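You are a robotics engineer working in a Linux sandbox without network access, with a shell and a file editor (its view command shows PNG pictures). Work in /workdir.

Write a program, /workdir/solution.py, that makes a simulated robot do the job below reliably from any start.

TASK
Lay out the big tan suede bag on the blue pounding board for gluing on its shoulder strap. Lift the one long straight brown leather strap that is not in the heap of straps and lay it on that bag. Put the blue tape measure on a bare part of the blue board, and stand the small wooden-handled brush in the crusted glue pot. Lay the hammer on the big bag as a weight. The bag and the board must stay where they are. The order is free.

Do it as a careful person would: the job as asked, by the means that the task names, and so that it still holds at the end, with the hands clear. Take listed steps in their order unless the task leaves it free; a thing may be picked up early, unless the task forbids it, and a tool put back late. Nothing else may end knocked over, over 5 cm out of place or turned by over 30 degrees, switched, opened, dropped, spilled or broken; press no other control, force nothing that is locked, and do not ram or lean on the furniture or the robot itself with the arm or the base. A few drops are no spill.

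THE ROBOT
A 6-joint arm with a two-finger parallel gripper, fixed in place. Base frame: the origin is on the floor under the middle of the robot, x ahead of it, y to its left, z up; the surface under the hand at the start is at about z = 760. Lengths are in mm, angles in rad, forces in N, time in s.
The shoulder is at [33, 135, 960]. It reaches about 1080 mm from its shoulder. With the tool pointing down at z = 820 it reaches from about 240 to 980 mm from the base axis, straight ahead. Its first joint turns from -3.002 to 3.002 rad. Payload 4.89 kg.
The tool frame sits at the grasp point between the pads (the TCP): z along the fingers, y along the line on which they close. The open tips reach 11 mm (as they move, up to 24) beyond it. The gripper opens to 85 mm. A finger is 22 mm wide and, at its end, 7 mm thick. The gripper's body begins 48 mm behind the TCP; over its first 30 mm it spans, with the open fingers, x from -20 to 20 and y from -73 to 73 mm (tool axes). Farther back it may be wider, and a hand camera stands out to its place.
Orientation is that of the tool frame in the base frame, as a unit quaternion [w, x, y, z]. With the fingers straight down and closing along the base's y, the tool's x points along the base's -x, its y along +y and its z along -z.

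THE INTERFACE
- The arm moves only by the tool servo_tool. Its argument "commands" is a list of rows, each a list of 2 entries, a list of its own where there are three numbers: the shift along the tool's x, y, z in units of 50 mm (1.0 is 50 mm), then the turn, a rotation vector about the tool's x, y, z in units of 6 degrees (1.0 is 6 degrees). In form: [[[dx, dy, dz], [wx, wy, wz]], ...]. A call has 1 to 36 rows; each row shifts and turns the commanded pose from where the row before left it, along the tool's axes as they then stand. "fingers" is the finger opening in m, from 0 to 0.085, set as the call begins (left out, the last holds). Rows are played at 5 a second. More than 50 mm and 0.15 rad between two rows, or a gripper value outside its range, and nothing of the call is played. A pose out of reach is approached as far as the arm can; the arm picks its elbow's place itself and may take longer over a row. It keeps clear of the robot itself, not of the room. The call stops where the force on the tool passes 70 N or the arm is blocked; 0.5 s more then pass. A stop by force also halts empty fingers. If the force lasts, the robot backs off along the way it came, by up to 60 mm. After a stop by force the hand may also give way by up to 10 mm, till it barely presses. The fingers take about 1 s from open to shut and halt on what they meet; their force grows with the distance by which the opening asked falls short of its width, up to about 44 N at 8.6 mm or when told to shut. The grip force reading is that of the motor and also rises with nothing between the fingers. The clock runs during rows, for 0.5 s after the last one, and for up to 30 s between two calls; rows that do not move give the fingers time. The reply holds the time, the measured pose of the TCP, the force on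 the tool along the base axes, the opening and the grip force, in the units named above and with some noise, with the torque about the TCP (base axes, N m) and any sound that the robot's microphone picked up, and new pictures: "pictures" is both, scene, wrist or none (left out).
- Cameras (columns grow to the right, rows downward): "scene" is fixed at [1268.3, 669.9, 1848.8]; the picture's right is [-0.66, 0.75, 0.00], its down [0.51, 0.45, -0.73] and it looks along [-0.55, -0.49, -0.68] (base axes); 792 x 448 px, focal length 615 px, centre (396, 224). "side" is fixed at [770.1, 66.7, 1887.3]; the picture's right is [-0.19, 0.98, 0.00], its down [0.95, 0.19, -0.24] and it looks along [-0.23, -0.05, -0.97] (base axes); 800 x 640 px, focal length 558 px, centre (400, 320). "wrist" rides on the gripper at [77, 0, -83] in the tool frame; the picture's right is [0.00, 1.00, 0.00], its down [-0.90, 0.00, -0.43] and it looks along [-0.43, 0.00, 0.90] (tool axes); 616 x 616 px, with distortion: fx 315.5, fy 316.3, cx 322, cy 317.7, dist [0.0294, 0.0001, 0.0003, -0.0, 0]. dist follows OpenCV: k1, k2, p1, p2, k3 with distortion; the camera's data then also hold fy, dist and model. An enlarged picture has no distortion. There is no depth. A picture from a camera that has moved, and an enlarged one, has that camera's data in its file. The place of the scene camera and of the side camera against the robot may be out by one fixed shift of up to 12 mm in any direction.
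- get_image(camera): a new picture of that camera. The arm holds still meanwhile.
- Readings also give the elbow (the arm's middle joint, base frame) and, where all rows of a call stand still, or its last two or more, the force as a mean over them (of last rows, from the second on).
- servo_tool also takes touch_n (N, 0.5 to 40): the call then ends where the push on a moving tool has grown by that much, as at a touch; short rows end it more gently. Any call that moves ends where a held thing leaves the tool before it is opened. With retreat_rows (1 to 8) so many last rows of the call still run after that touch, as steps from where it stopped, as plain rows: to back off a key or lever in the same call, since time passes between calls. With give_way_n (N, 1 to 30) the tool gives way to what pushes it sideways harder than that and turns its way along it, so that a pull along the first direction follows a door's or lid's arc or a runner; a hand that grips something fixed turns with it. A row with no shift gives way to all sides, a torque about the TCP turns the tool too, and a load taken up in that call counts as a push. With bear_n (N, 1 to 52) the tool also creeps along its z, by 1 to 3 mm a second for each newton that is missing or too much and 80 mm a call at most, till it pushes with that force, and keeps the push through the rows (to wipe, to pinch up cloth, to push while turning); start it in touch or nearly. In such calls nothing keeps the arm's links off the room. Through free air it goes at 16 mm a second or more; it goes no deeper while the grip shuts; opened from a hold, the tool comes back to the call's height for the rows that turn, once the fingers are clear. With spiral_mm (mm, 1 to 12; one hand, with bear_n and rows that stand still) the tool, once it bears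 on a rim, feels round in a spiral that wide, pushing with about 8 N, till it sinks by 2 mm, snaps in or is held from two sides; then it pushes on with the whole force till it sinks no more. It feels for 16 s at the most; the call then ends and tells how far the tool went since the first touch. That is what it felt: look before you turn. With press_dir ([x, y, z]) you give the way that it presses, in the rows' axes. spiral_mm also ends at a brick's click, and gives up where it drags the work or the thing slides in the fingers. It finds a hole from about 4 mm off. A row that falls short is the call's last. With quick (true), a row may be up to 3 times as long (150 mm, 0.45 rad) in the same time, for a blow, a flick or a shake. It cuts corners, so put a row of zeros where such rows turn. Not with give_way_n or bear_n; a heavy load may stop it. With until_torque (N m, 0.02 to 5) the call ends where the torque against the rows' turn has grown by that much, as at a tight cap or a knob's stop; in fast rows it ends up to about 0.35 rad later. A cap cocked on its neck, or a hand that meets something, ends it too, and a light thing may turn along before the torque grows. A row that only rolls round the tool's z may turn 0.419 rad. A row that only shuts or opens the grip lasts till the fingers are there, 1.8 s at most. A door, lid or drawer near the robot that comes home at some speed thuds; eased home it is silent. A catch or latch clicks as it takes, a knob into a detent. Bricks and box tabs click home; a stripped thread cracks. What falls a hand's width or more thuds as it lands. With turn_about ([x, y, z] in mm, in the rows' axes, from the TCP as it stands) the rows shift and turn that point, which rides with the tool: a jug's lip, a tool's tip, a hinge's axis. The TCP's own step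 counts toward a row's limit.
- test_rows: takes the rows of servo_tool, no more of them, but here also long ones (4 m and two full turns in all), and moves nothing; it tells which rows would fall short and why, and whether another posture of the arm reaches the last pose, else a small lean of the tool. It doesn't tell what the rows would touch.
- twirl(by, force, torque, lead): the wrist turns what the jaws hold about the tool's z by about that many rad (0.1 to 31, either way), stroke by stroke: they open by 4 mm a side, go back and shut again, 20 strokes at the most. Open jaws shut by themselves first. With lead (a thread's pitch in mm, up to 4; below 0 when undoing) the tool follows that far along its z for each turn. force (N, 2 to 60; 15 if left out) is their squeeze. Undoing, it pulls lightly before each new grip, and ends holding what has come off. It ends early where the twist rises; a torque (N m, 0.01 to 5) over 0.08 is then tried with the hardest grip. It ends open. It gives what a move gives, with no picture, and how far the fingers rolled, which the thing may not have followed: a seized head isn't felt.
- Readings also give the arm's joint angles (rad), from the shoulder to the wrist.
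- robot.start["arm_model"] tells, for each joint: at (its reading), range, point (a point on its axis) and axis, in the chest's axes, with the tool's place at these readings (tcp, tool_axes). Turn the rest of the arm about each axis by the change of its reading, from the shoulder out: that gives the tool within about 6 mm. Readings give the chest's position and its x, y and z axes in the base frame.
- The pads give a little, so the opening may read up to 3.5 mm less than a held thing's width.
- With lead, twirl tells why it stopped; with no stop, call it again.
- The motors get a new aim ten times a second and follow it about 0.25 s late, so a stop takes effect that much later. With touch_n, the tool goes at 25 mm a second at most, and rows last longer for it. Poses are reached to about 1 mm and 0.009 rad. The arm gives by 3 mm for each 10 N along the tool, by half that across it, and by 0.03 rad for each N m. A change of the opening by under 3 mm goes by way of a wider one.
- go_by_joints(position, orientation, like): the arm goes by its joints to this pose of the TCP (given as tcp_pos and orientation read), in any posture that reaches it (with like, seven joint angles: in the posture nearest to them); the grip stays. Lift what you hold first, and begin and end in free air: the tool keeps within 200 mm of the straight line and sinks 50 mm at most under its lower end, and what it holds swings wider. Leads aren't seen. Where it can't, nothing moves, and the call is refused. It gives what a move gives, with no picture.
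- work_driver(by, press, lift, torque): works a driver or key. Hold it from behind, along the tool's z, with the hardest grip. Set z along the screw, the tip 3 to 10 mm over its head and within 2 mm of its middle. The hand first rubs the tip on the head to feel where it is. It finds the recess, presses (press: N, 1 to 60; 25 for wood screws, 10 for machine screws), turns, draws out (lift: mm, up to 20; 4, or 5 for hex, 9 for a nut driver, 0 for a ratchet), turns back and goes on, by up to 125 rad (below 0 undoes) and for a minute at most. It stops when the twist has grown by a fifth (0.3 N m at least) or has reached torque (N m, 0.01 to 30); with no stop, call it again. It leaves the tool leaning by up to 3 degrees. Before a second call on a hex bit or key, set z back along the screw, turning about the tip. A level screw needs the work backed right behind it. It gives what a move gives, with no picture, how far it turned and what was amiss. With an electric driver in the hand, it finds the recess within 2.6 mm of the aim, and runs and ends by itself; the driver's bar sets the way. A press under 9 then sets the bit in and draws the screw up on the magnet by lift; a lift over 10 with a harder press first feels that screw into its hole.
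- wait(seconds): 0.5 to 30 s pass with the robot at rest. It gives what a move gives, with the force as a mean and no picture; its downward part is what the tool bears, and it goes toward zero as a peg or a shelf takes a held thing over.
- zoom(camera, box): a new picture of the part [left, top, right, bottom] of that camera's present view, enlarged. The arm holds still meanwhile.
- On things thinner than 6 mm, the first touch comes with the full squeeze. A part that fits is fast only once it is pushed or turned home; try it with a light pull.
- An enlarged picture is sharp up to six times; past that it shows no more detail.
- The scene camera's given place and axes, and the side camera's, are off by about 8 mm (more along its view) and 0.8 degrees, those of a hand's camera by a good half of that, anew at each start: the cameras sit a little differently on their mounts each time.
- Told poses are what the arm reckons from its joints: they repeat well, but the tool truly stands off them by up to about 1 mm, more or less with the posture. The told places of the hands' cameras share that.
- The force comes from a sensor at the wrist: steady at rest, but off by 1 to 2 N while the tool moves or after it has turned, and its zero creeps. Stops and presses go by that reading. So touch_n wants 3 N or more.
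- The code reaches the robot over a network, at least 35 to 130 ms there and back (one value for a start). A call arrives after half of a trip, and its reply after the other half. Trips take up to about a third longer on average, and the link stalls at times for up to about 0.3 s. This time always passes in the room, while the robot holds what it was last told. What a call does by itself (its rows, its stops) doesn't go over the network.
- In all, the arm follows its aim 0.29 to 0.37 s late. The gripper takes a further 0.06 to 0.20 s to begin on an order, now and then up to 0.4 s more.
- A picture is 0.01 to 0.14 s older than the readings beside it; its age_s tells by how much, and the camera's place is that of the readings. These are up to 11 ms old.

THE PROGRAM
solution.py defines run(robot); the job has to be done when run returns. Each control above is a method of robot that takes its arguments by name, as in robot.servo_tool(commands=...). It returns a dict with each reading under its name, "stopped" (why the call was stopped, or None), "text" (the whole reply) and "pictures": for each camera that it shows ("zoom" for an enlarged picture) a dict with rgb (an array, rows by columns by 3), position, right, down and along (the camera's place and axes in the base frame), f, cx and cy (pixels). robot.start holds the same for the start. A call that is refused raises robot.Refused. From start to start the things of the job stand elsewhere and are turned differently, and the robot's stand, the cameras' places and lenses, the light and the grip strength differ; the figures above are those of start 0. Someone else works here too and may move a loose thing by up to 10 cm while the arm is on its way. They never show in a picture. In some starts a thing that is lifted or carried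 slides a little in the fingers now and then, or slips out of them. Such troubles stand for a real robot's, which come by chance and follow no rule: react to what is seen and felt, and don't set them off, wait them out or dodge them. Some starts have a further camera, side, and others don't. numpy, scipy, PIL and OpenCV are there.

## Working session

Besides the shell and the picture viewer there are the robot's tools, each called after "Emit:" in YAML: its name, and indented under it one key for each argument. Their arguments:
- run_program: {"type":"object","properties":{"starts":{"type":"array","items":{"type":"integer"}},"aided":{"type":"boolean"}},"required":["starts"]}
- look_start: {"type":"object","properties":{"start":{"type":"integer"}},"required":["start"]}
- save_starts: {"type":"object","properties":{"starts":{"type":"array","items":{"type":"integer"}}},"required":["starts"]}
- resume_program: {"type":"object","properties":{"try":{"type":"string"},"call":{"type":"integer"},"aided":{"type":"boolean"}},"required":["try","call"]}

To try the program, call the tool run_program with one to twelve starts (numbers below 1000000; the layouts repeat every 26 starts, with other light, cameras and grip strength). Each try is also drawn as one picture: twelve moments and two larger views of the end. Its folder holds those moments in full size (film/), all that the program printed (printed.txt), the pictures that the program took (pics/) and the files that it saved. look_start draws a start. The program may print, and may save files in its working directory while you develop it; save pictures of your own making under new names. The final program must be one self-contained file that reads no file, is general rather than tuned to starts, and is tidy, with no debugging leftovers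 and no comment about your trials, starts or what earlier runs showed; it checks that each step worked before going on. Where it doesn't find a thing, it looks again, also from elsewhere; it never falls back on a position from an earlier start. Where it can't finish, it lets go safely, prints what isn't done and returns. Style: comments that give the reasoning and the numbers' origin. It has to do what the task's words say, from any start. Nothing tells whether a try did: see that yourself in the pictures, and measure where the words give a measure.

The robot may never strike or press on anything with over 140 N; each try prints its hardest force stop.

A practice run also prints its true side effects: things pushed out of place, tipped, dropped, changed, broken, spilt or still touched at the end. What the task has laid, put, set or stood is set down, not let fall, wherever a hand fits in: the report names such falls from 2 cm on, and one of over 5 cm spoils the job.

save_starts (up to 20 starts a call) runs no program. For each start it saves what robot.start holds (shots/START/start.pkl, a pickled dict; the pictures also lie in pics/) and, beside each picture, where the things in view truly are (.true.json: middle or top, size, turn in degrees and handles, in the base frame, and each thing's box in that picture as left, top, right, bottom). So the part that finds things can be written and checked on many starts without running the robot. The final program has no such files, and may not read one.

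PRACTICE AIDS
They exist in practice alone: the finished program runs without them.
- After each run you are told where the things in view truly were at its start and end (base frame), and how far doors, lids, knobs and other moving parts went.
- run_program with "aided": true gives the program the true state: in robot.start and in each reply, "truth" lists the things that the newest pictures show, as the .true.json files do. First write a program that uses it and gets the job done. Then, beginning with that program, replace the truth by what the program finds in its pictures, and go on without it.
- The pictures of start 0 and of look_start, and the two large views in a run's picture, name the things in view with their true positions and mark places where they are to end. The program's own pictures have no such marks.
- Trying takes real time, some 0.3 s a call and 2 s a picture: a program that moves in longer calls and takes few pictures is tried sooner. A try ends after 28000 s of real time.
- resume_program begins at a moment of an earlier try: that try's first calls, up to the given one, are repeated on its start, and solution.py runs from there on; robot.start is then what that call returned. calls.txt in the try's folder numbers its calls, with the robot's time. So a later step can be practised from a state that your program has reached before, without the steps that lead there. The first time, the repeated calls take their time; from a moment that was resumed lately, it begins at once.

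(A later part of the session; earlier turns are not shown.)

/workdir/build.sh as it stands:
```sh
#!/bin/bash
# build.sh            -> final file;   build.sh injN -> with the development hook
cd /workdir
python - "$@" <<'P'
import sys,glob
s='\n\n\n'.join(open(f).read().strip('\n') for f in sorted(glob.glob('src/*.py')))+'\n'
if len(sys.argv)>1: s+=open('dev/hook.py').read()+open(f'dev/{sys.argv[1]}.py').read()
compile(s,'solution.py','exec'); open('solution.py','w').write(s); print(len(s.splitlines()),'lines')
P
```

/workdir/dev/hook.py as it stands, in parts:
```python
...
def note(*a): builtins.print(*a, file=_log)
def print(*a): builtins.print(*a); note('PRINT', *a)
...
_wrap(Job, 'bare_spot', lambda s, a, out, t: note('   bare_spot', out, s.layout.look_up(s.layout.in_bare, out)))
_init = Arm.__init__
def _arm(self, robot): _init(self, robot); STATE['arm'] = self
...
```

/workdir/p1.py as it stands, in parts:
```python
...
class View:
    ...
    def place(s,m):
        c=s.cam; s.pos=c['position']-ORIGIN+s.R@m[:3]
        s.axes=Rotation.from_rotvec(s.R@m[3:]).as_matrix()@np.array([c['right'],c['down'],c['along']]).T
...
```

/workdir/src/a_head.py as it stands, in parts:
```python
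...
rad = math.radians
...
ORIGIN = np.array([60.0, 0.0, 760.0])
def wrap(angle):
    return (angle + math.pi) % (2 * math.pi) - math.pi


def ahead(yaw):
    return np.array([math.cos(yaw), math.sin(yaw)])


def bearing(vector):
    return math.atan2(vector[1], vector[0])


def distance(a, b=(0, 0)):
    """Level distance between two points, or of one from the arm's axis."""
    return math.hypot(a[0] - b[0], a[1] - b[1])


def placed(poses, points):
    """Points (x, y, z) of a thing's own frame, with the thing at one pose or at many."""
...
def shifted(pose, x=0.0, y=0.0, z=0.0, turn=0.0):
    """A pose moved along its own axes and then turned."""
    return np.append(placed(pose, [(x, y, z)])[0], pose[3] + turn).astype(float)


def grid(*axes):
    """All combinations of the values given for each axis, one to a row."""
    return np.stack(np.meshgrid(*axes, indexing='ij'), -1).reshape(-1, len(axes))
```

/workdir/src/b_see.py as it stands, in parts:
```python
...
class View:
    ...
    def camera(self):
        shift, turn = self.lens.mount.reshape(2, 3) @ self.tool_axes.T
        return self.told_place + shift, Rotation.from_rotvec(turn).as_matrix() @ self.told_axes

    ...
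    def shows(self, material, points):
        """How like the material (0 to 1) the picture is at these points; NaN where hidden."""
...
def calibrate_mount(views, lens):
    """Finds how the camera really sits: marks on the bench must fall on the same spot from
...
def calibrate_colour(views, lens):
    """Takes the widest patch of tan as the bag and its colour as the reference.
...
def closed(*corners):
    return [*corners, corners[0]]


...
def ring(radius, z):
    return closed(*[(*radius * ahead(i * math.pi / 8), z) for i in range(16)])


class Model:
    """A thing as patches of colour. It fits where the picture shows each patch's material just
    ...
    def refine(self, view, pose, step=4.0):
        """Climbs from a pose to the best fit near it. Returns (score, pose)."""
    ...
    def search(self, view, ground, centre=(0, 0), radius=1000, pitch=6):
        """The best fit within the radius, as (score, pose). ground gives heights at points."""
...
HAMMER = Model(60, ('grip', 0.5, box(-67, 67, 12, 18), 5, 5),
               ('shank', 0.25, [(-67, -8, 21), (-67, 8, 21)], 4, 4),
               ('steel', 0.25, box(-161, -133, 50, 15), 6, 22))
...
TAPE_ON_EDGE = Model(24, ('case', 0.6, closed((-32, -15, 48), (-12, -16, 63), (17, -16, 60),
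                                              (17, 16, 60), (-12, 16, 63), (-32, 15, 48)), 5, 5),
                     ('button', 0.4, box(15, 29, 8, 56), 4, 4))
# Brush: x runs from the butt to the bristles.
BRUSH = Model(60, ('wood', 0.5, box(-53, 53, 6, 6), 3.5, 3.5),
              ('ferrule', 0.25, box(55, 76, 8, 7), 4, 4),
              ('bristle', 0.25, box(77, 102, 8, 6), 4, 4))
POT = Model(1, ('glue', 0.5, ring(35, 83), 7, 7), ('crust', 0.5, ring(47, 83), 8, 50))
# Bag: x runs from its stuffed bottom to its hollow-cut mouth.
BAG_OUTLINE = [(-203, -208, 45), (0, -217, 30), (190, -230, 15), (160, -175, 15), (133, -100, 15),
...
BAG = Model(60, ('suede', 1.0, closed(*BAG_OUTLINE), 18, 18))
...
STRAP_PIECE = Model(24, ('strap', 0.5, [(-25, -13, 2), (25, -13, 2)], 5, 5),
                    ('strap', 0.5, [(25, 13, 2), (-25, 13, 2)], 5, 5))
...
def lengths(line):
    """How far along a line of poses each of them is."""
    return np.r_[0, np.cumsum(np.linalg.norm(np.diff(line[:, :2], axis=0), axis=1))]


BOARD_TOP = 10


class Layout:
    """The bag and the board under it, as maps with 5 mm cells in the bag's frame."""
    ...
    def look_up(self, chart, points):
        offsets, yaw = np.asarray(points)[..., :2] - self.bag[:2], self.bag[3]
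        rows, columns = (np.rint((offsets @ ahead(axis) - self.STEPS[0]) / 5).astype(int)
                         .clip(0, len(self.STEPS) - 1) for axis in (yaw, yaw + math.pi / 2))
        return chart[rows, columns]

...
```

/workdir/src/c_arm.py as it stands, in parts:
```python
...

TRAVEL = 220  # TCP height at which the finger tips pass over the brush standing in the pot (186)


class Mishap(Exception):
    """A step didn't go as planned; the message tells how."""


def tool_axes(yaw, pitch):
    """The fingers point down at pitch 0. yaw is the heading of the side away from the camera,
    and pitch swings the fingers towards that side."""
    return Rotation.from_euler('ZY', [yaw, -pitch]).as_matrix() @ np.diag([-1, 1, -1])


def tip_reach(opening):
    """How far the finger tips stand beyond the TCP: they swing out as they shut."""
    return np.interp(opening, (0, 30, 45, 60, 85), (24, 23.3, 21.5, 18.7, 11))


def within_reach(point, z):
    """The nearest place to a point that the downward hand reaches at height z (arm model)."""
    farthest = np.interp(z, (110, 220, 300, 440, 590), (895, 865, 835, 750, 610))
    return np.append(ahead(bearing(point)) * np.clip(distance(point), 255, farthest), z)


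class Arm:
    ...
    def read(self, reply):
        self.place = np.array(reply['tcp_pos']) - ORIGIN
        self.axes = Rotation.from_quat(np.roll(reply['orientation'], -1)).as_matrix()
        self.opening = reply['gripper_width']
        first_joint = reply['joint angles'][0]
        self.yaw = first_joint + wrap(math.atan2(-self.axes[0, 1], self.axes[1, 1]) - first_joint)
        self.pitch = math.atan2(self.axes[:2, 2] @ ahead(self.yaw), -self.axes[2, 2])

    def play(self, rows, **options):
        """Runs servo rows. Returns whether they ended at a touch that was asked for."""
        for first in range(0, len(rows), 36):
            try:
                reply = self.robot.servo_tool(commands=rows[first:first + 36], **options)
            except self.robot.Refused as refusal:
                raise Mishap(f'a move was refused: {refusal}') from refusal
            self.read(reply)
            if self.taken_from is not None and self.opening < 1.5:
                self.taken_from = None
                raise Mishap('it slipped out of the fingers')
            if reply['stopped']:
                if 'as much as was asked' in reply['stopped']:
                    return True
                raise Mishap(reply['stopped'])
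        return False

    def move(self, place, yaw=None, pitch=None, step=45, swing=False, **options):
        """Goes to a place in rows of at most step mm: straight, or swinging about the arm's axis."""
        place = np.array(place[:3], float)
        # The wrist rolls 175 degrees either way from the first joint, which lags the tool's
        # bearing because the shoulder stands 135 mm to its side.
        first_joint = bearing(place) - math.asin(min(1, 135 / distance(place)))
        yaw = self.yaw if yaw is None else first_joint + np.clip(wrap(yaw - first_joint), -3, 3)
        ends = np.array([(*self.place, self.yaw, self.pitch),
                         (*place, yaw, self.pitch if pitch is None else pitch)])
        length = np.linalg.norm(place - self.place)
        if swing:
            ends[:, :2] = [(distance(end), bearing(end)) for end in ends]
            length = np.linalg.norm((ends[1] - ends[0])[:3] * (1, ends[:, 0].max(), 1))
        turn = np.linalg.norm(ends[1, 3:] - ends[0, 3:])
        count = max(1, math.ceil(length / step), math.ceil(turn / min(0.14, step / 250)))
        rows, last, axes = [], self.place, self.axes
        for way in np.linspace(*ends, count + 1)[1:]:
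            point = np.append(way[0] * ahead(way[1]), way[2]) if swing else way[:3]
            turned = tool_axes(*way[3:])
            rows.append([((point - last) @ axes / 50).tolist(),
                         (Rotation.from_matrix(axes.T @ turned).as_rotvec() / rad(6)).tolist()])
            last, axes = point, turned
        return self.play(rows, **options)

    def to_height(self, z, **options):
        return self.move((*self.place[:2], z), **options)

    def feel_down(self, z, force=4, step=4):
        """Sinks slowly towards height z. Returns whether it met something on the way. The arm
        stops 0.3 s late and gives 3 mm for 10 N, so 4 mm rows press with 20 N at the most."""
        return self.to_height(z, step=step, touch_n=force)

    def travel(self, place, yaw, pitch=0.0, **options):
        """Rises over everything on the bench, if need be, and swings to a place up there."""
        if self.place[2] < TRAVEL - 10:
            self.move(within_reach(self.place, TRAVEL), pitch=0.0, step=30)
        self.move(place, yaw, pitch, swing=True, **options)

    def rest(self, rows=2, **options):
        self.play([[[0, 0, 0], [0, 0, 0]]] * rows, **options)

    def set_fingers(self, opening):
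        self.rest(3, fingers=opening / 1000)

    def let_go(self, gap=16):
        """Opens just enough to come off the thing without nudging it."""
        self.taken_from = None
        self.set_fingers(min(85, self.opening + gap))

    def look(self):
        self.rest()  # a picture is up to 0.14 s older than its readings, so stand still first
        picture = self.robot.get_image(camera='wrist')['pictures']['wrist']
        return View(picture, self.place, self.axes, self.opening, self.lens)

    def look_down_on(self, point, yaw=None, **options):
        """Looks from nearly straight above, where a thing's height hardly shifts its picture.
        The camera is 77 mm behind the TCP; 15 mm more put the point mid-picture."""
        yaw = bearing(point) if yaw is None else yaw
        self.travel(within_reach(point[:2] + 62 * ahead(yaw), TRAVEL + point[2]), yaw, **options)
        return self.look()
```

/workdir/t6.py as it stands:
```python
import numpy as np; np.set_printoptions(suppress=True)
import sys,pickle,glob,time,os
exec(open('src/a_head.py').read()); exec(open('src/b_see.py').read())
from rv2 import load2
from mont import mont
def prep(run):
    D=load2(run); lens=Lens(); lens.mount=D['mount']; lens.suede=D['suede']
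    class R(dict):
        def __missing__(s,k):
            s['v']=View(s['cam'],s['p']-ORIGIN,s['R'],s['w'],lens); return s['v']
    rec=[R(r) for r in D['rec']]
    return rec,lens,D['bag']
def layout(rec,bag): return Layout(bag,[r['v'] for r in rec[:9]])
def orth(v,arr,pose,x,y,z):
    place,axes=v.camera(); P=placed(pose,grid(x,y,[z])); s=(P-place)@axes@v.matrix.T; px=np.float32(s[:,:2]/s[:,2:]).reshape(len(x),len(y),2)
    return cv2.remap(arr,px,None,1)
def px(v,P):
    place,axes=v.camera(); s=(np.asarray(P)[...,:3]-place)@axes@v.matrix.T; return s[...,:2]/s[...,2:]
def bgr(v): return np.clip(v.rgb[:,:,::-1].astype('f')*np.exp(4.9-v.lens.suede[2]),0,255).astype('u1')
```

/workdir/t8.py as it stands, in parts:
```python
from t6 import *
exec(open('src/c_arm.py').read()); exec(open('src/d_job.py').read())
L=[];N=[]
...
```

```bash
cd /workdir && mkdir -p old && cp -r src old/src1 && python - <<'P'
import re
def sub(f,a,b):
    s=open(f).read(); assert s.count(a)==1,(f,a,s.count(a)); open(f,'w').write(s.replace(a,b))
f='src/c_arm.py'
sub(f,'''def tip_reach(opening):''','''def lean(point):
    """The wrist can't come nearer than 280 mm to the arm's axis (arm model), so nearer in the
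    whole hand leans outward. The wrist is 240 mm behind the TCP."""
    angle = math.asin(np.clip(NEAREST - distance(point), 0, 140) / 240)
    return Rotation.from_rotvec((*angle * ahead(bearing(point) + math.pi / 2), 0)).as_matrix()


def tip_reach(opening):''')
sub(f,'''TRAVEL = 220  # TCP height at which the finger tips pass over the brush standing in the pot (186)
''','''TRAVEL = 220  # TCP height at which the finger tips pass over the brush standing in the pot (186)
NEAREST = 280
''')
sub(f,'''    """A step didn't go as planned; the message tells how."""
''','''    """A step didn't go as planned; the message tells how."""


class Slip(Mishap):
    """The held thing has left the fingers."""
''')
sub(f,'np.clip(distance(point), 255, farthest)','np.clip(distance(point), 200, farthest)')
sub(f,'''        first_joint = reply['joint angles'][0]
        self.yaw = first_joint + wrap(math.atan2(-self.axes[0, 1], self.axes[1, 1]) - first_joint)
        self.pitch = math.atan2(self.axes[:2, 2] @ ahead(self.yaw), -self.axes[2, 2])
''','''        first_joint, upright = reply['joint angles'][0], lean(self.place).T @ self.axes
        self.yaw = first_joint + wrap(math.atan2(-upright[0, 1], upright[1, 1]) - first_joint)
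        self.pitch = math.atan2(upright[:2, 2] @ ahead(self.yaw), -upright[2, 2])
''')
sub(f,'''            if self.taken_from is not None and self.opening < 1.5:
                self.taken_from = None
                raise Mishap('it slipped out of the fingers')
            if reply['stopped']:
                if 'as much as was asked' in reply['stopped']:
                    return True
                raise Mishap(reply['stopped'])
''','''            stopped = reply['stopped'] or ''
            if self.taken_from is not None and (self.opening < 1.5 or 'left the tool' in stopped):
                self.taken_from = None
                raise Slip('it slipped out of the fingers')
            if 'as much as was asked' in stopped:
                return True
            if stopped:
                raise Mishap(stopped)
''')
sub(f,'''        turn = np.linalg.norm(ends[1, 3:] - ends[0, 3:])
''','''        if min(distance(place), distance(self.place)) < NEAREST and distance(place, self.place) > 15:
            step = min(step, 15)  # the lean's change counts towards a row's 0.15 rad
        turn = np.linalg.norm(ends[1, 3:] - ends[0, 3:])
''')
sub(f,"turned = tool_axes(*way[3:])","turned = lean(point) @ tool_axes(*way[3:])")
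f='src/b_see.py'
sub(f,'''# Brush: x runs''','''# Tape measure on its side: x runs from its flat base to its round top. The origin is on the
# blue disc, beside the black label and 17 mm short of the case's middle.
TAPE_ON_SIDE = Model(24, ('button', 0.5, np.add(ring(27, 32), (19, 0, 0)), 4, 4),
                     ('case', 0.5, closed((-16, -35, 28), (15, -35, 28), (40, -24, 28), (50, 0, 28),
                                          (40, 24, 28), (15, 35, 28), (-16, 35, 28)), 4, 5))
# Brush: x runs''')
sub(f,'''BOARD_TOP = 10
''','''def along(line, way):
    """The pose so far along a line of poses."""
    return np.array([np.interp(way, lengths(line), column) for column in line.T])


def handle_over(pot, views):
    """How well the best of all ways for the brush to lean in the pot fits all these views.
    Its tip is somewhere on the floor, its handle on the rim; the part above the rim is compared."""
    x, y, towards = grid(*[np.arange(-35, 36, 5.0)] * 2, rad(5) * np.arange(72)).T
    tips = np.c_[x, y, np.full_like(x, POT_FLOOR)]
    ways = np.c_[31 * np.cos(towards), 31 * np.sin(towards), np.full_like(x, POT_RIM)] - tips
    ways /= np.linalg.norm(ways, axis=1, keepdims=True)
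    points = (pot[:3] + tips)[:, None] + ways[:, None] * np.arange(80, 151, 10)[:, None]
    fits = []
    for view in views:
        aside = np.cross(ways[:, None], points - view.camera()[0])
        aside *= 13 / np.linalg.norm(aside, axis=-1, keepdims=True)
        left, middle, right = (view.shows('wood', points + side * aside) for side in (-1, 0, 1))
        fits.append(np.nan_to_num(middle - (left + right) / 2).mean(1))
    return np.min(fits, 0).max()


BOARD_TOP = 10
''')
sub(f,'''POT = Model(1, ('glue', 0.5, ring(35, 83), 7, 7), ('crust', 0.5, ring(47, 83), 8, 50))
''','''BRUSH_BUTT, BRUSH_TIP = -53, 102
POT_FLOOR, POT_RIM = 31, 83  # the floor is the glue's skin, as felt with the brush
POT = Model(1, ('glue', 0.5, ring(35, POT_RIM), 7, 7), ('crust', 0.5, ring(47, POT_RIM), 8, 50))
''')
P
cat > src/d_job.py <<'P'
# ---------------------------------------------------------------- the job

TRIES = 7
CARRY = 140  # TCP height at which a held thing clears the pot (83) and the bag (92)
STRAP_LENGTH = 640

# Places in the bag's frame. The strap only fits along the bag's long diagonal. The hammer lies
# beside it on the flat part near the mouth, handle downhill; it would slide off the stuffed part.
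STRAP_TAIL = (-218, -197, 0, rad(37.5))
HAMMER_GRIP = (68, -96, 0, rad(-55))


class Job:
    """Each of the steps hammer, tape, brush and strap looks where its thing is. It returns True
    if the thing is in place; if not, it moves it there and returns False, to be called again."""

    def __init__(self, robot):
        self.arm = Arm(robot)
        self.views, self.layout = [], None
        self.surveys = 0
        self.last_seen = {}    # by step: where its thing was last seen or left
        self.set_down = set()  # steps whose thing was last let go gently and at its place

    # ------------------------------------------------ finding

    def survey(self):
        """Pictures of all the bench within reach, from two arcs; every second set lies between
        and beyond the first. The views overlap by half, as the mount's calibration needs."""
        bearings = np.radians((72, 36, 0, -36, -72) if self.surveys % 2 else (54, 18, -18, -54))
        if bearing(self.arm.place) < 0:
            bearings = -bearings
        self.surveys += 1
        self.views = []
        for radius, pitch, sweep in ((420, 0.0, bearings), (600, rad(15), -bearings)):
            for yaw in sweep:
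                self.arm.travel((*radius * ahead(yaw), 440), yaw, pitch, fingers=0.085)
                self.views.append(self.arm.look())

    def look_over_bag(self, centre):
        """From 550 mm up, the camera takes in the whole bag and board."""
        yaw = bearing(centre)
        self.arm.travel(within_reach(centre[:2] - 130 * ahead(yaw), 470), yaw, rad(5), fingers=0.085)
        return self.arm.look()

    def bag(self):
        self.survey()
        calibrate_mount(self.views, self.arm.lens)
        spot = calibrate_colour(self.views, self.arm.lens)
        if spot is not None:
            view = self.look_over_bag(spot)
            score, bag = BAG.search(view, level_bench, spot, 250, 15)
            if score > 0.4:
                self.layout = Layout(bag, self.views + [view])
        return self.layout is not None

    def best_fit(self, models, view, *area):
        fits = [(*model.search(view, self.layout.ground, *area), model) for model in models]
        return max(fits, key=lambda fit: fit[0])

    def leads(self, name, models):
        """Places worth a close look: where the thing was last, then the best fits in the
        survey, then those in a fresh survey."""
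        if name in self.last_seen:
            yield self.last_seen.pop(name)
        for fresh in (False, True):
            if fresh:
                self.survey()
            tried = []
            for score, pose, _ in sorted((self.best_fit(models, view) for view in self.views),
                                         key=lambda fit: -fit[0]):
                if score > 0.2 and len(tried) < 2 and all(distance(pose, old) > 60 for old in tried):
                    tried.append(pose)
                    yield pose

    def find(self, name, *models):
        """Measures a thing from straight above. Returns its pose and the model that fits."""
        for spot in self.leads(name, models):
            for _ in range(3):
                view = self.arm.look_down_on(spot, fingers=0.085)
                score, pose, model = self.best_fit(models, view, spot, 160, 4)
                if score < 0.35:  # true fits from here score over 0.4, false ones under 0.3
                    break
                if distance(pose, spot) < 50:
                    self.last_seen[name] = pose
                    return pose, model
                spot = pose
        raise Mishap(f'the {name} is nowhere to be seen')

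    # ------------------------------------------------ handling

    def approach(self, grip, opening, height):
        """Brings the open hand over a grip pose and returns the view from there."""
        if distance(within_reach(grip, 0), grip) > 20:
            raise Mishap('it is out of reach')
        self.arm.travel(within_reach(grip, TRAVEL), grip[3], fingers=opening / 1000)
        self.arm.move(grip[:3] + (0, 0, height), grip[3])
        return self.arm.look()

    def confirm(self, model, pose, view):
        """A last look before the fingers go down: things may be moved while the arm travels."""
        score, now = model.search(view, lambda points: pose[2], pose, 30, 3)
        if score < 0.25 or distance(now, pose) > 20:
            raise Mishap('it is no longer where it was seen')

    def grasp(self, grip, width, tips):
        """Sinks over a thing of this width and shuts on it, with the tips so high off the ground."""
        arm, reach = self.arm, tip_reach(self.arm.opening)
        arm.move((*grip[:2] - reach * arm.axes[:2, 2], arm.place[2]), grip[3])
        under = self.layout.ground(placed(grip, grid((-11, 11), (-arm.opening / 2, arm.opening / 2), [0])))
        ground = under.max()
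        doubt = 20 if ground > BOARD_TOP else 5  # the bag's height is known only roughly
        if arm.feel_down(ground + reach + max(doubt, tips) + 3):
            raise Mishap('a finger came down on something')
        # A low grip needs the ground's height to the millimetre, so the tips feel for it.
        if arm.feel_down(reach + (ground + tips if tips > 5 else under.min() - doubt), step=2):
            ground = arm.place[2] - reach
            arm.to_height(arm.place[2] + 5)  # takes the load off, which bends the arm
        arm.to_height(ground + tips + tip_reach(width))
        if width < 10:  # the first touch on a thin thing comes with the full squeeze: go in two steps
            arm.set_fingers(16)
        arm.set_fingers(0)
        if not 0.4 * width < arm.opening < 1.2 * width + 4:
            raise Mishap(f'the fingers shut to {arm.opening:.0f} mm, not to about {width} mm')
        arm.taken_from = np.append(arm.place, arm.yaw)

    def carry(self, goal):
        """Takes the held thing to a grip pose and lowers it there till it touches."""
        arm = self.arm
        arm.to_height(max(CARRY, arm.place[2] + 40), step=20)
        arm.move(within_reach(goal, CARRY), goal[3], step=28, swing=True)
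        arm.rest()
        if not arm.feel_down(goal[2]):
            raise Mishap('there is no ground where it was to be set down')

    def recover(self):
        """Puts a held thing back where it came from, and frees the hand."""
        arm = self.arm
        if arm.taken_from is not None:
            arm.to_height(arm.place[2] + 90, step=20)  # straight out of the pot, should it be in it
            arm.move(within_reach(arm.taken_from, TRAVEL), arm.taken_from[3], 0.0, step=28, swing=True)
            arm.feel_down(arm.taken_from[2] - 5)
        arm.let_go()
        arm.travel(within_reach(arm.place, TRAVEL), arm.yaw)

    # ------------------------------------------------ the hammer and the tape measure

    def hammer(self):
        arm, layout = self.arm, self.layout
        pose, _ = self.find('hammer', HAMMER)
        head_and_middle = placed(pose, [(-147, 0, 0), (-50, 0, 0)])
        if 'hammer' in self.set_down and layout.look_up(layout.in_bag, head_and_middle).min() > 15:
            return True
        self.set_down.discard('hammer')
        # Close to the head, for balance, yet with the finger (22 wide) clear of the claw.
        grip = shifted(pose, -114)
        grip[2] = layout.ground(grip)
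        self.confirm(HAMMER, pose, self.approach(grip, 42, 120))
        self.grasp(grip, 18, tips=1.5)
        goal = shifted(layout.bag, *HAMMER_GRIP)
        self.carry(goal)
        # A level hammer touches the bag with the TCP at 41. A touch well before that means that
        # it has swung head down in the fingers, and would topple: bearing on the head while
        # the hand backs along the handle lays it flat.
        if arm.place[2] > 55:
            arm.play([[[-2 / 50, 0, 0], [0, 0, 0]]] * 22 + [STILL] * 3, bear_n=8)
        if arm.place[2] < 65:
            self.set_down.add('hammer')
        arm.let_go()
        self.last_seen['hammer'] = shifted(goal, 114, z=layout.ground(goal))
        return False

    def bare_spot(self):
        """The roomiest bare part of the board within reach, away from the hammer and the
        strap's tail, which may both overhang the bag."""
        layout = self.layout
        points = layout.points.reshape(-1, 3)
        room = layout.in_bare.ravel() * (np.hypot(points[:, 0], points[:, 1]) < 860)
        for end in (shifted(layout.bag, *STRAP_TAIL), shifted(shifted(layout.bag, *HAMMER_GRIP), 180)):
            room = np.minimum(room, np.linalg.norm(points[:, :2] - end[:2], axis=1) - 80)
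        if room.max() < 35:  # half the case's length
            raise Mishap('no bare part of the board is in reach')
        return points[room.argmax()]

    def tape(self):
        pose, model = self.find('tape', TAPE_ON_EDGE, TAPE_ON_SIDE)
        grip, width = ((shifted(pose), 32) if model is TAPE_ON_EDGE
                       else (shifted(pose, 17, turn=math.pi / 2), 67))
        if 'tape' in self.set_down and self.layout.look_up(self.layout.in_bare, grip) > 30:
            return True
        self.set_down.discard('tape')
        spot = self.bare_spot()
        grip[3] = bearing(grip) + wrap(2 * (grip[3] - bearing(grip))) / 2  # either way round will do
        self.confirm(model, pose, self.approach(grip, min(85, width + 28), 130))
        self.grasp(grip, width, tips=9)  # the pads then lie on the middle of the case
        self.carry(np.append(spot, self.layout.bag[3]))
        self.arm.let_go()
        self.set_down.add('tape')
        self.last_seen['tape'] = spot
        return False

    # ------------------------------------------------ the brush

    def brush(self):
        arm = self.arm
        pot, _ = self.find('pot', POT)
        if 'brush' in self.set_down:
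            # From two sides, since in one view a lying brush might pass for a standing one.
            views = [arm.look_down_on(pot[:3] + (*side * ahead(bearing(pot) + math.pi / 2), 60))
                     for side in (-90, 90)]
            if handle_over(pot, views) > 0.2:
                return True
            self.last_seen['brush'] = pot
        pose, _ = self.find('brush', BRUSH)
        self.set_down.discard('brush')
        offset, draw = self.brush_grip(pose, pot)
        grip = shifted(pose, offset)
        self.confirm(BRUSH, pose, self.approach(grip, 30, 120))
        self.grasp(grip, 13, tips=1)
        to_tip = BRUSH_TIP - offset
        tip = (*to_tip * ahead(arm.yaw), 0) @ arm.axes + (0, 0, 20)  # in tool axes
        if draw:
            arm.to_height(arm.place[2] + 4, step=4)
            arm.move(shifted(np.append(arm.place, arm.yaw), draw), step=10, touch_n=6)
        if to_tip < 85:
            # Held so near the tip, the hand would meet the pot's rim. The brush is laid down
            # again with a better part of its handle on the spot where the fingers fitted.
            self.carry(shifted(grip, offset - 5))
            arm.let_go()
            return False
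        arm.to_height(TRAVEL, step=25)

        # The hand will lie nearly level, pointing across the arm: the arm model reaches that
        # pose over all the bench with this heading.
        yaw = bearing(pot) + rad(np.interp(distance(pot), (600, 700, 880), (-80, -88, -110)))
        for _ in range(3):
            view = arm.look_down_on(pot, yaw, step=35)
            score, seen, _ = self.best_fit([POT], view, pot, 160, 4)
            if score < 0.35:
                raise Mishap('the pot is no longer where it was seen')
            moved, pot = distance(seen, pot), seen
            if moved < 30:
                break
        self.last_seen['pot'] = pot
        self.stand_in(pot, yaw, tip)
        self.set_down.add('brush')
        return False

    def brush_grip(self, pose, pot):
        """Where along the brush to take it, with the fingers clear of the strap and the pot,
        and how far to draw it along itself before lifting."""
        try:
            line = self.strap_line(self.views)
        except Mishap:
            return 0.0, 0.0
        strap = np.array([along(line, way) for way in np.arange(0, lengths(line)[-1], 4)])

        def gap(points):  # to the edge of the strap, which is 26 wide
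            return np.linalg.norm(points[..., None, :2] - strap[:, :2], axis=-1).min(-1) - 13

        steps = np.arange(BRUSH_BUTT + 13, 67, 3.0)  # the handle and the ferrule
        footprint = grid((-11, 0, 11), (-22, 0, 22), [0])
        clear = np.array([gap(placed(shifted(pose, x), footprint)).min() for x in steps])
        from_pot = np.array([distance(shifted(pose, x), pot) for x in steps])
        # Most weight is on 6 mm of room for the fingers, next on not having to grip twice.
        worth = (10 * np.minimum(clear, 6) + np.minimum(clear, 12) + np.minimum(from_pot, 140) / 2
                 - 30 * (BRUSH_TIP - steps < 85) - np.abs(steps) / 20)
        offset = steps[worth.argmax()]
        # A strap that lies over the brush would be lifted with it, so the brush is drawn out,
        # and by 30 mm more, as the strap may follow a little.
        body = np.arange(BRUSH_BUTT, BRUSH_TIP + 1, 5.0)
        crossed = body[gap(placed(pose, grid(body, [0], [0]))) < 8]
        if not len(crossed):
            return offset, 0.0
        draw = (crossed.max() - BRUSH_BUTT + 30 if crossed.mean() < offset
                else crossed.min() - BRUSH_TIP - 30)
        while abs(draw) > 5 and min(distance(shifted(pose, x + draw), pot) for x in body) < 75:
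            draw -= math.copysign(5, draw)  # stops short of the pot
        return offset, draw

    def stand_in(self, pot, yaw, tip):
        """Turns the held brush bristles down, feels for the pot's floor, and leans it on the rim."""
        arm = self.arm
        pitch = rad(-84)  # 6 degrees short of level: the brush leans away from the hand
        tip = tool_axes(yaw, pitch) @ tip
        arm.move(pot[:3] + (0, 0, 125) - tip, yaw, pitch, step=30)
        arm.move(pot[:3] + (0, 0, 100) - tip, yaw, pitch)
        arm.rest()
        touched = arm.feel_down(pot[2] + POT_FLOOR - 15 - tip[2], force=3)
        floor = arm.place[2]
        if not touched or floor + tip[2] > pot[2] + POT_FLOOR + 25:
            raise Mishap("the brush didn't come down on the pot's floor")
        # 25 mm off the middle its handle all but meets the rim, so it doesn't topple when let go.
        arm.to_height(floor + 2)
        arm.move(arm.place - (*25 * ahead(yaw), 0), step=4)
        arm.to_height(floor + 0.3)
        arm.let_go(12)
        arm.move(arm.place - 55 * arm.axes[:, 2], step=15)
        arm.move(within_reach(pot[:2] + 90 * ahead(yaw), 300), pitch=0.0, step=30)

    # ------------------------------------------------ the strap

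    def strap(self):
        layout = self.layout
        if 'strap' in self.set_down:
            view = self.look_over_bag(layout.bag)
            score, piece = STRAP_PIECE.search(view, layout.ground, layout.bag, 150, 8)
            if score > 0.3:
                inside = layout.look_up(layout.in_bag, trace_strap([view], layout.ground, piece)) > 0
                if 20 * inside.sum() > 0.7 * STRAP_LENGTH:
                    return True
        self.set_down.discard('strap')
        if 'strap' in self.last_seen:  # it was gone for before, so the old pictures won't do
            self.survey()
        self.last_seen['strap'] = None
        line = self.strap_line(self.views)
        if distance(line[0], layout.bag) < distance(line[-1], layout.bag):
            line = line[::-1] + (0, 0, 0, math.pi)
        # Held 165 mm from the end nearer the bag, its long part can hang free within the arm's
        # reach, and its short part still lies down flat ahead of the hand.
        short = 165
        grip = along(line, lengths(line)[-1] - short)
        view = self.approach(grip, 45, 170)
        score, piece = STRAP_PIECE.refine(view, grip)
        if score < 0.3:
            raise Mishap('it is no longer where it was seen')
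        seen = trace_strap([view], layout.ground, piece)
        closer = along(seen, lengths(seen)[-1] - short)
        if distance(closer, grip) > 30:
            raise Mishap('it is no longer where it was seen')
        self.grasp(closer, 5, tips=0.3)
        self.drape(STRAP_LENGTH - short)
        self.set_down.add('strap')
        return False

    def strap_line(self, views):
        """The long strap in these views, as poses from end to end."""
        ground = self.layout.ground
        pieces = sorted((STRAP_PIECE.search(view, ground, pitch=12) for view in views),
                        key=lambda fit: -fit[0])
        lines = [trace_strap(views, ground, pose) for score, pose in pieces[:4] if score > 0.3]
        lines = [line for line in lines if abs(lengths(line)[-1] - STRAP_LENGTH) < 70]
        if not lines:
            raise Mishap('the long strap is nowhere to be seen')
        return min(lines, key=lambda line: abs(lengths(line)[-1] - STRAP_LENGTH))

    def drape(self, long):
        """Lifts the strap till its long part hangs free, sets the tail on the bag's corner and
        pays the rest out along the diagonal."""
        arm = self.arm
        tail = shifted(self.layout.bag, *STRAP_TAIL)
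        while distance(shifted(tail, long)) > 1015:  # the reach with the hand leaning out
            tail = shifted(tail, -5)
        top = long + 110  # the tail then hangs just over the bag and the pot
        # Rising towards the long part peels it off the bench instead of dragging it.
        arm.move(within_reach(arm.place[:2] - 150 * ahead(arm.yaw), top), step=30)
        arm.move(shifted(tail, 55, z=top), tail[3], rad(32), step=20)
        arm.rest(6)  # lets it stop swinging
        # The hand stays a little nearer to the tail than the strap is long, so as not to drag it.
        for way, z in ((65, long + 50), (170, long - 70), (long - 150, 200), (long - 30, 120),
                       (long - 3, 75)):
            arm.move(shifted(tail, way, z=z), step=18)
        arm.move(shifted(tail, long, z=25), step=5, touch_n=3)
        arm.let_go(42)
        arm.move(shifted(tail, long - 60, z=arm.place[2] + 100))

    # ------------------------------------------------ the whole

    def see_to(self, step):
        """Repeats a step till it reports success."""
        name = step.__name__
        for _ in range(TRIES):
            try:
                if step():
                    return True
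            except Mishap as mishap:
                print(f'{name}: {mishap}')
                if isinstance(mishap, Slip):
                    self.last_seen[name] = self.arm.place * (1, 1, 0)
                try:
                    self.recover()
                except Mishap as second:
                    print(f'{name}: {second}')
        return False


def run(robot):
    job = Job(robot)
    if not job.see_to(job.bag):
        print("Nothing is done: the bag wasn't found.")
        return
    # The strap comes last, since the tape measure or the brush may lie on it.
    lacks = {job.hammer: "the hammer isn't on the bag",
             job.tape: "the tape measure isn't on the bare board",
             job.brush: "the brush isn't standing in the pot",
             job.strap: "the strap isn't on the bag"}
    done = [step for step in lacks if job.see_to(step)]
    # A later step may have upset an earlier one, so all are looked at once more.
    done = [step for step in done if job.see_to(step)]
    undone = [lack for step, lack in lacks.items() if step not in done]
    print('Not done: ' + '; '.join(undone) + '.' if undone else 'All done.')
P
python - <<'P'
def sub(f,a,b):
    s=open(f).read(); assert s.count(a)==1,(f,a,s.count(a)); open(f,'w').write(s.replace(a,b))
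f='/workdir/src/c_arm.py'
sub(f,"NEAREST = 280\n","NEAREST = 280\nSTILL = [[0, 0, 0], [0, 0, 0]]  # a servo row that doesn't move\n")
sub(f,"self.play([[[0, 0, 0], [0, 0, 0]]] * rows, **options)","self.play([STILL] * rows, **options)")
f='/workdir/dev/hook.py'
sub(f,"_init = Arm.__init__","""_ho = handle_over
def handle_over(*a):
    s = _ho(*a); note('   handle_over', round(float(s), 2)); return s
_ts = trace_strap
def trace_strap(*a):
    l = _ts(*a); note('   trace', len(a[0]), 'views', round(lengths(l)[-1]), np.round(l[0][:2]), np.round(l[-1][:2])); return l
_init = Arm.__init__""")
P
./build.sh inj0
cat > t9.py <<'P'
from t6 import *
rec,lens,bag=prep('014_start135'); lay=layout(rec,bag)
for i,r in enumerate(rec):
    if 'tape' in r['tag'] and i<52:
        t=r['T']['tape measure']; c=np.array(t['centre'])-ORIGIN; o=f"{i} {r['tag']} tilt {t['tilt']}"
        for m in (TAPE_ON_EDGE,TAPE_ON_SIDE):
            s,p=m.search(r['v'],lay.ground,c,160,4)
            if p is not None:
                if m is TAPE_ON_SIDE: p=shifted(p,17)
                o+=f' | {s:.2f} {(p[:2]-c[:2]).round(1)} {math.degrees(wrap(p[3]-rad(t["yaw"]))):.0f}'
        print(o)
P
python t9.py
```

```text
1015 lines
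36 tape/find tilt 1 | 0.63 [ 0.  -0.5] 1 | 0.14 [-14.6  -4.4] 19
37 tape/approach tilt 1 | 0.60 [0.5 1.5] 1 | 0.19 [15.3 -1.7] 88
38 tape/find tilt 90 | 0.36 [-15.5  17. ] -177 | 0.65 [ 1.2 -0.4] 92
39 tape/find tilt 90 | 0.31 [7.5 4. ] 69 | 0.55 [ 1.9 -0.4] 91
40 tape/find tilt 90 | 0.20 [-44.5  23. ] -179 | 0.25 [2.4 0. ] 89
41 tape/find/leads/survey tilt 90 | 0.23 [-19.5   4. ] 111 | 0.35 [ 2.  -0.5] 89
42 tape/find/leads/survey tilt 90 | 0.17 [-28.5 -10.5] 80 | 0.08 [-0.8  0.1] -63
43 tape/find/leads/survey tilt 90 | 0.25 [-28.  -30.5] 77 | 0.26 [1.5 0. ] 89
44 tape/find/leads/survey tilt 90
45 tape/find/leads/survey tilt 90
46 tape/find/leads/survey tilt 90
47 tape/find/leads/survey tilt 90 | 0.31 [ 6. -1.] 62 | 0.43 [ 1.1 -0.5] 90
48 tape/find/leads/survey tilt 90 | 0.22 [10.5 45.5] 54 | 0.07 [ 4.3 -0.5] 85
49 tape/find tilt 90 | 0.33 [5.5 2. ] 63 | 0.52 [ 1.9 -0.4] 91
50 tape/find/leads/survey tilt 90 | 0.21 [-39.   21.5] 178 | 0.35 [ 2.8 -0.5] 89
51 tape/find/leads/survey tilt 90 | 0.24 [-3.5  2.5] 69 | 0.29 [ 1.6 -0.4] 91
```

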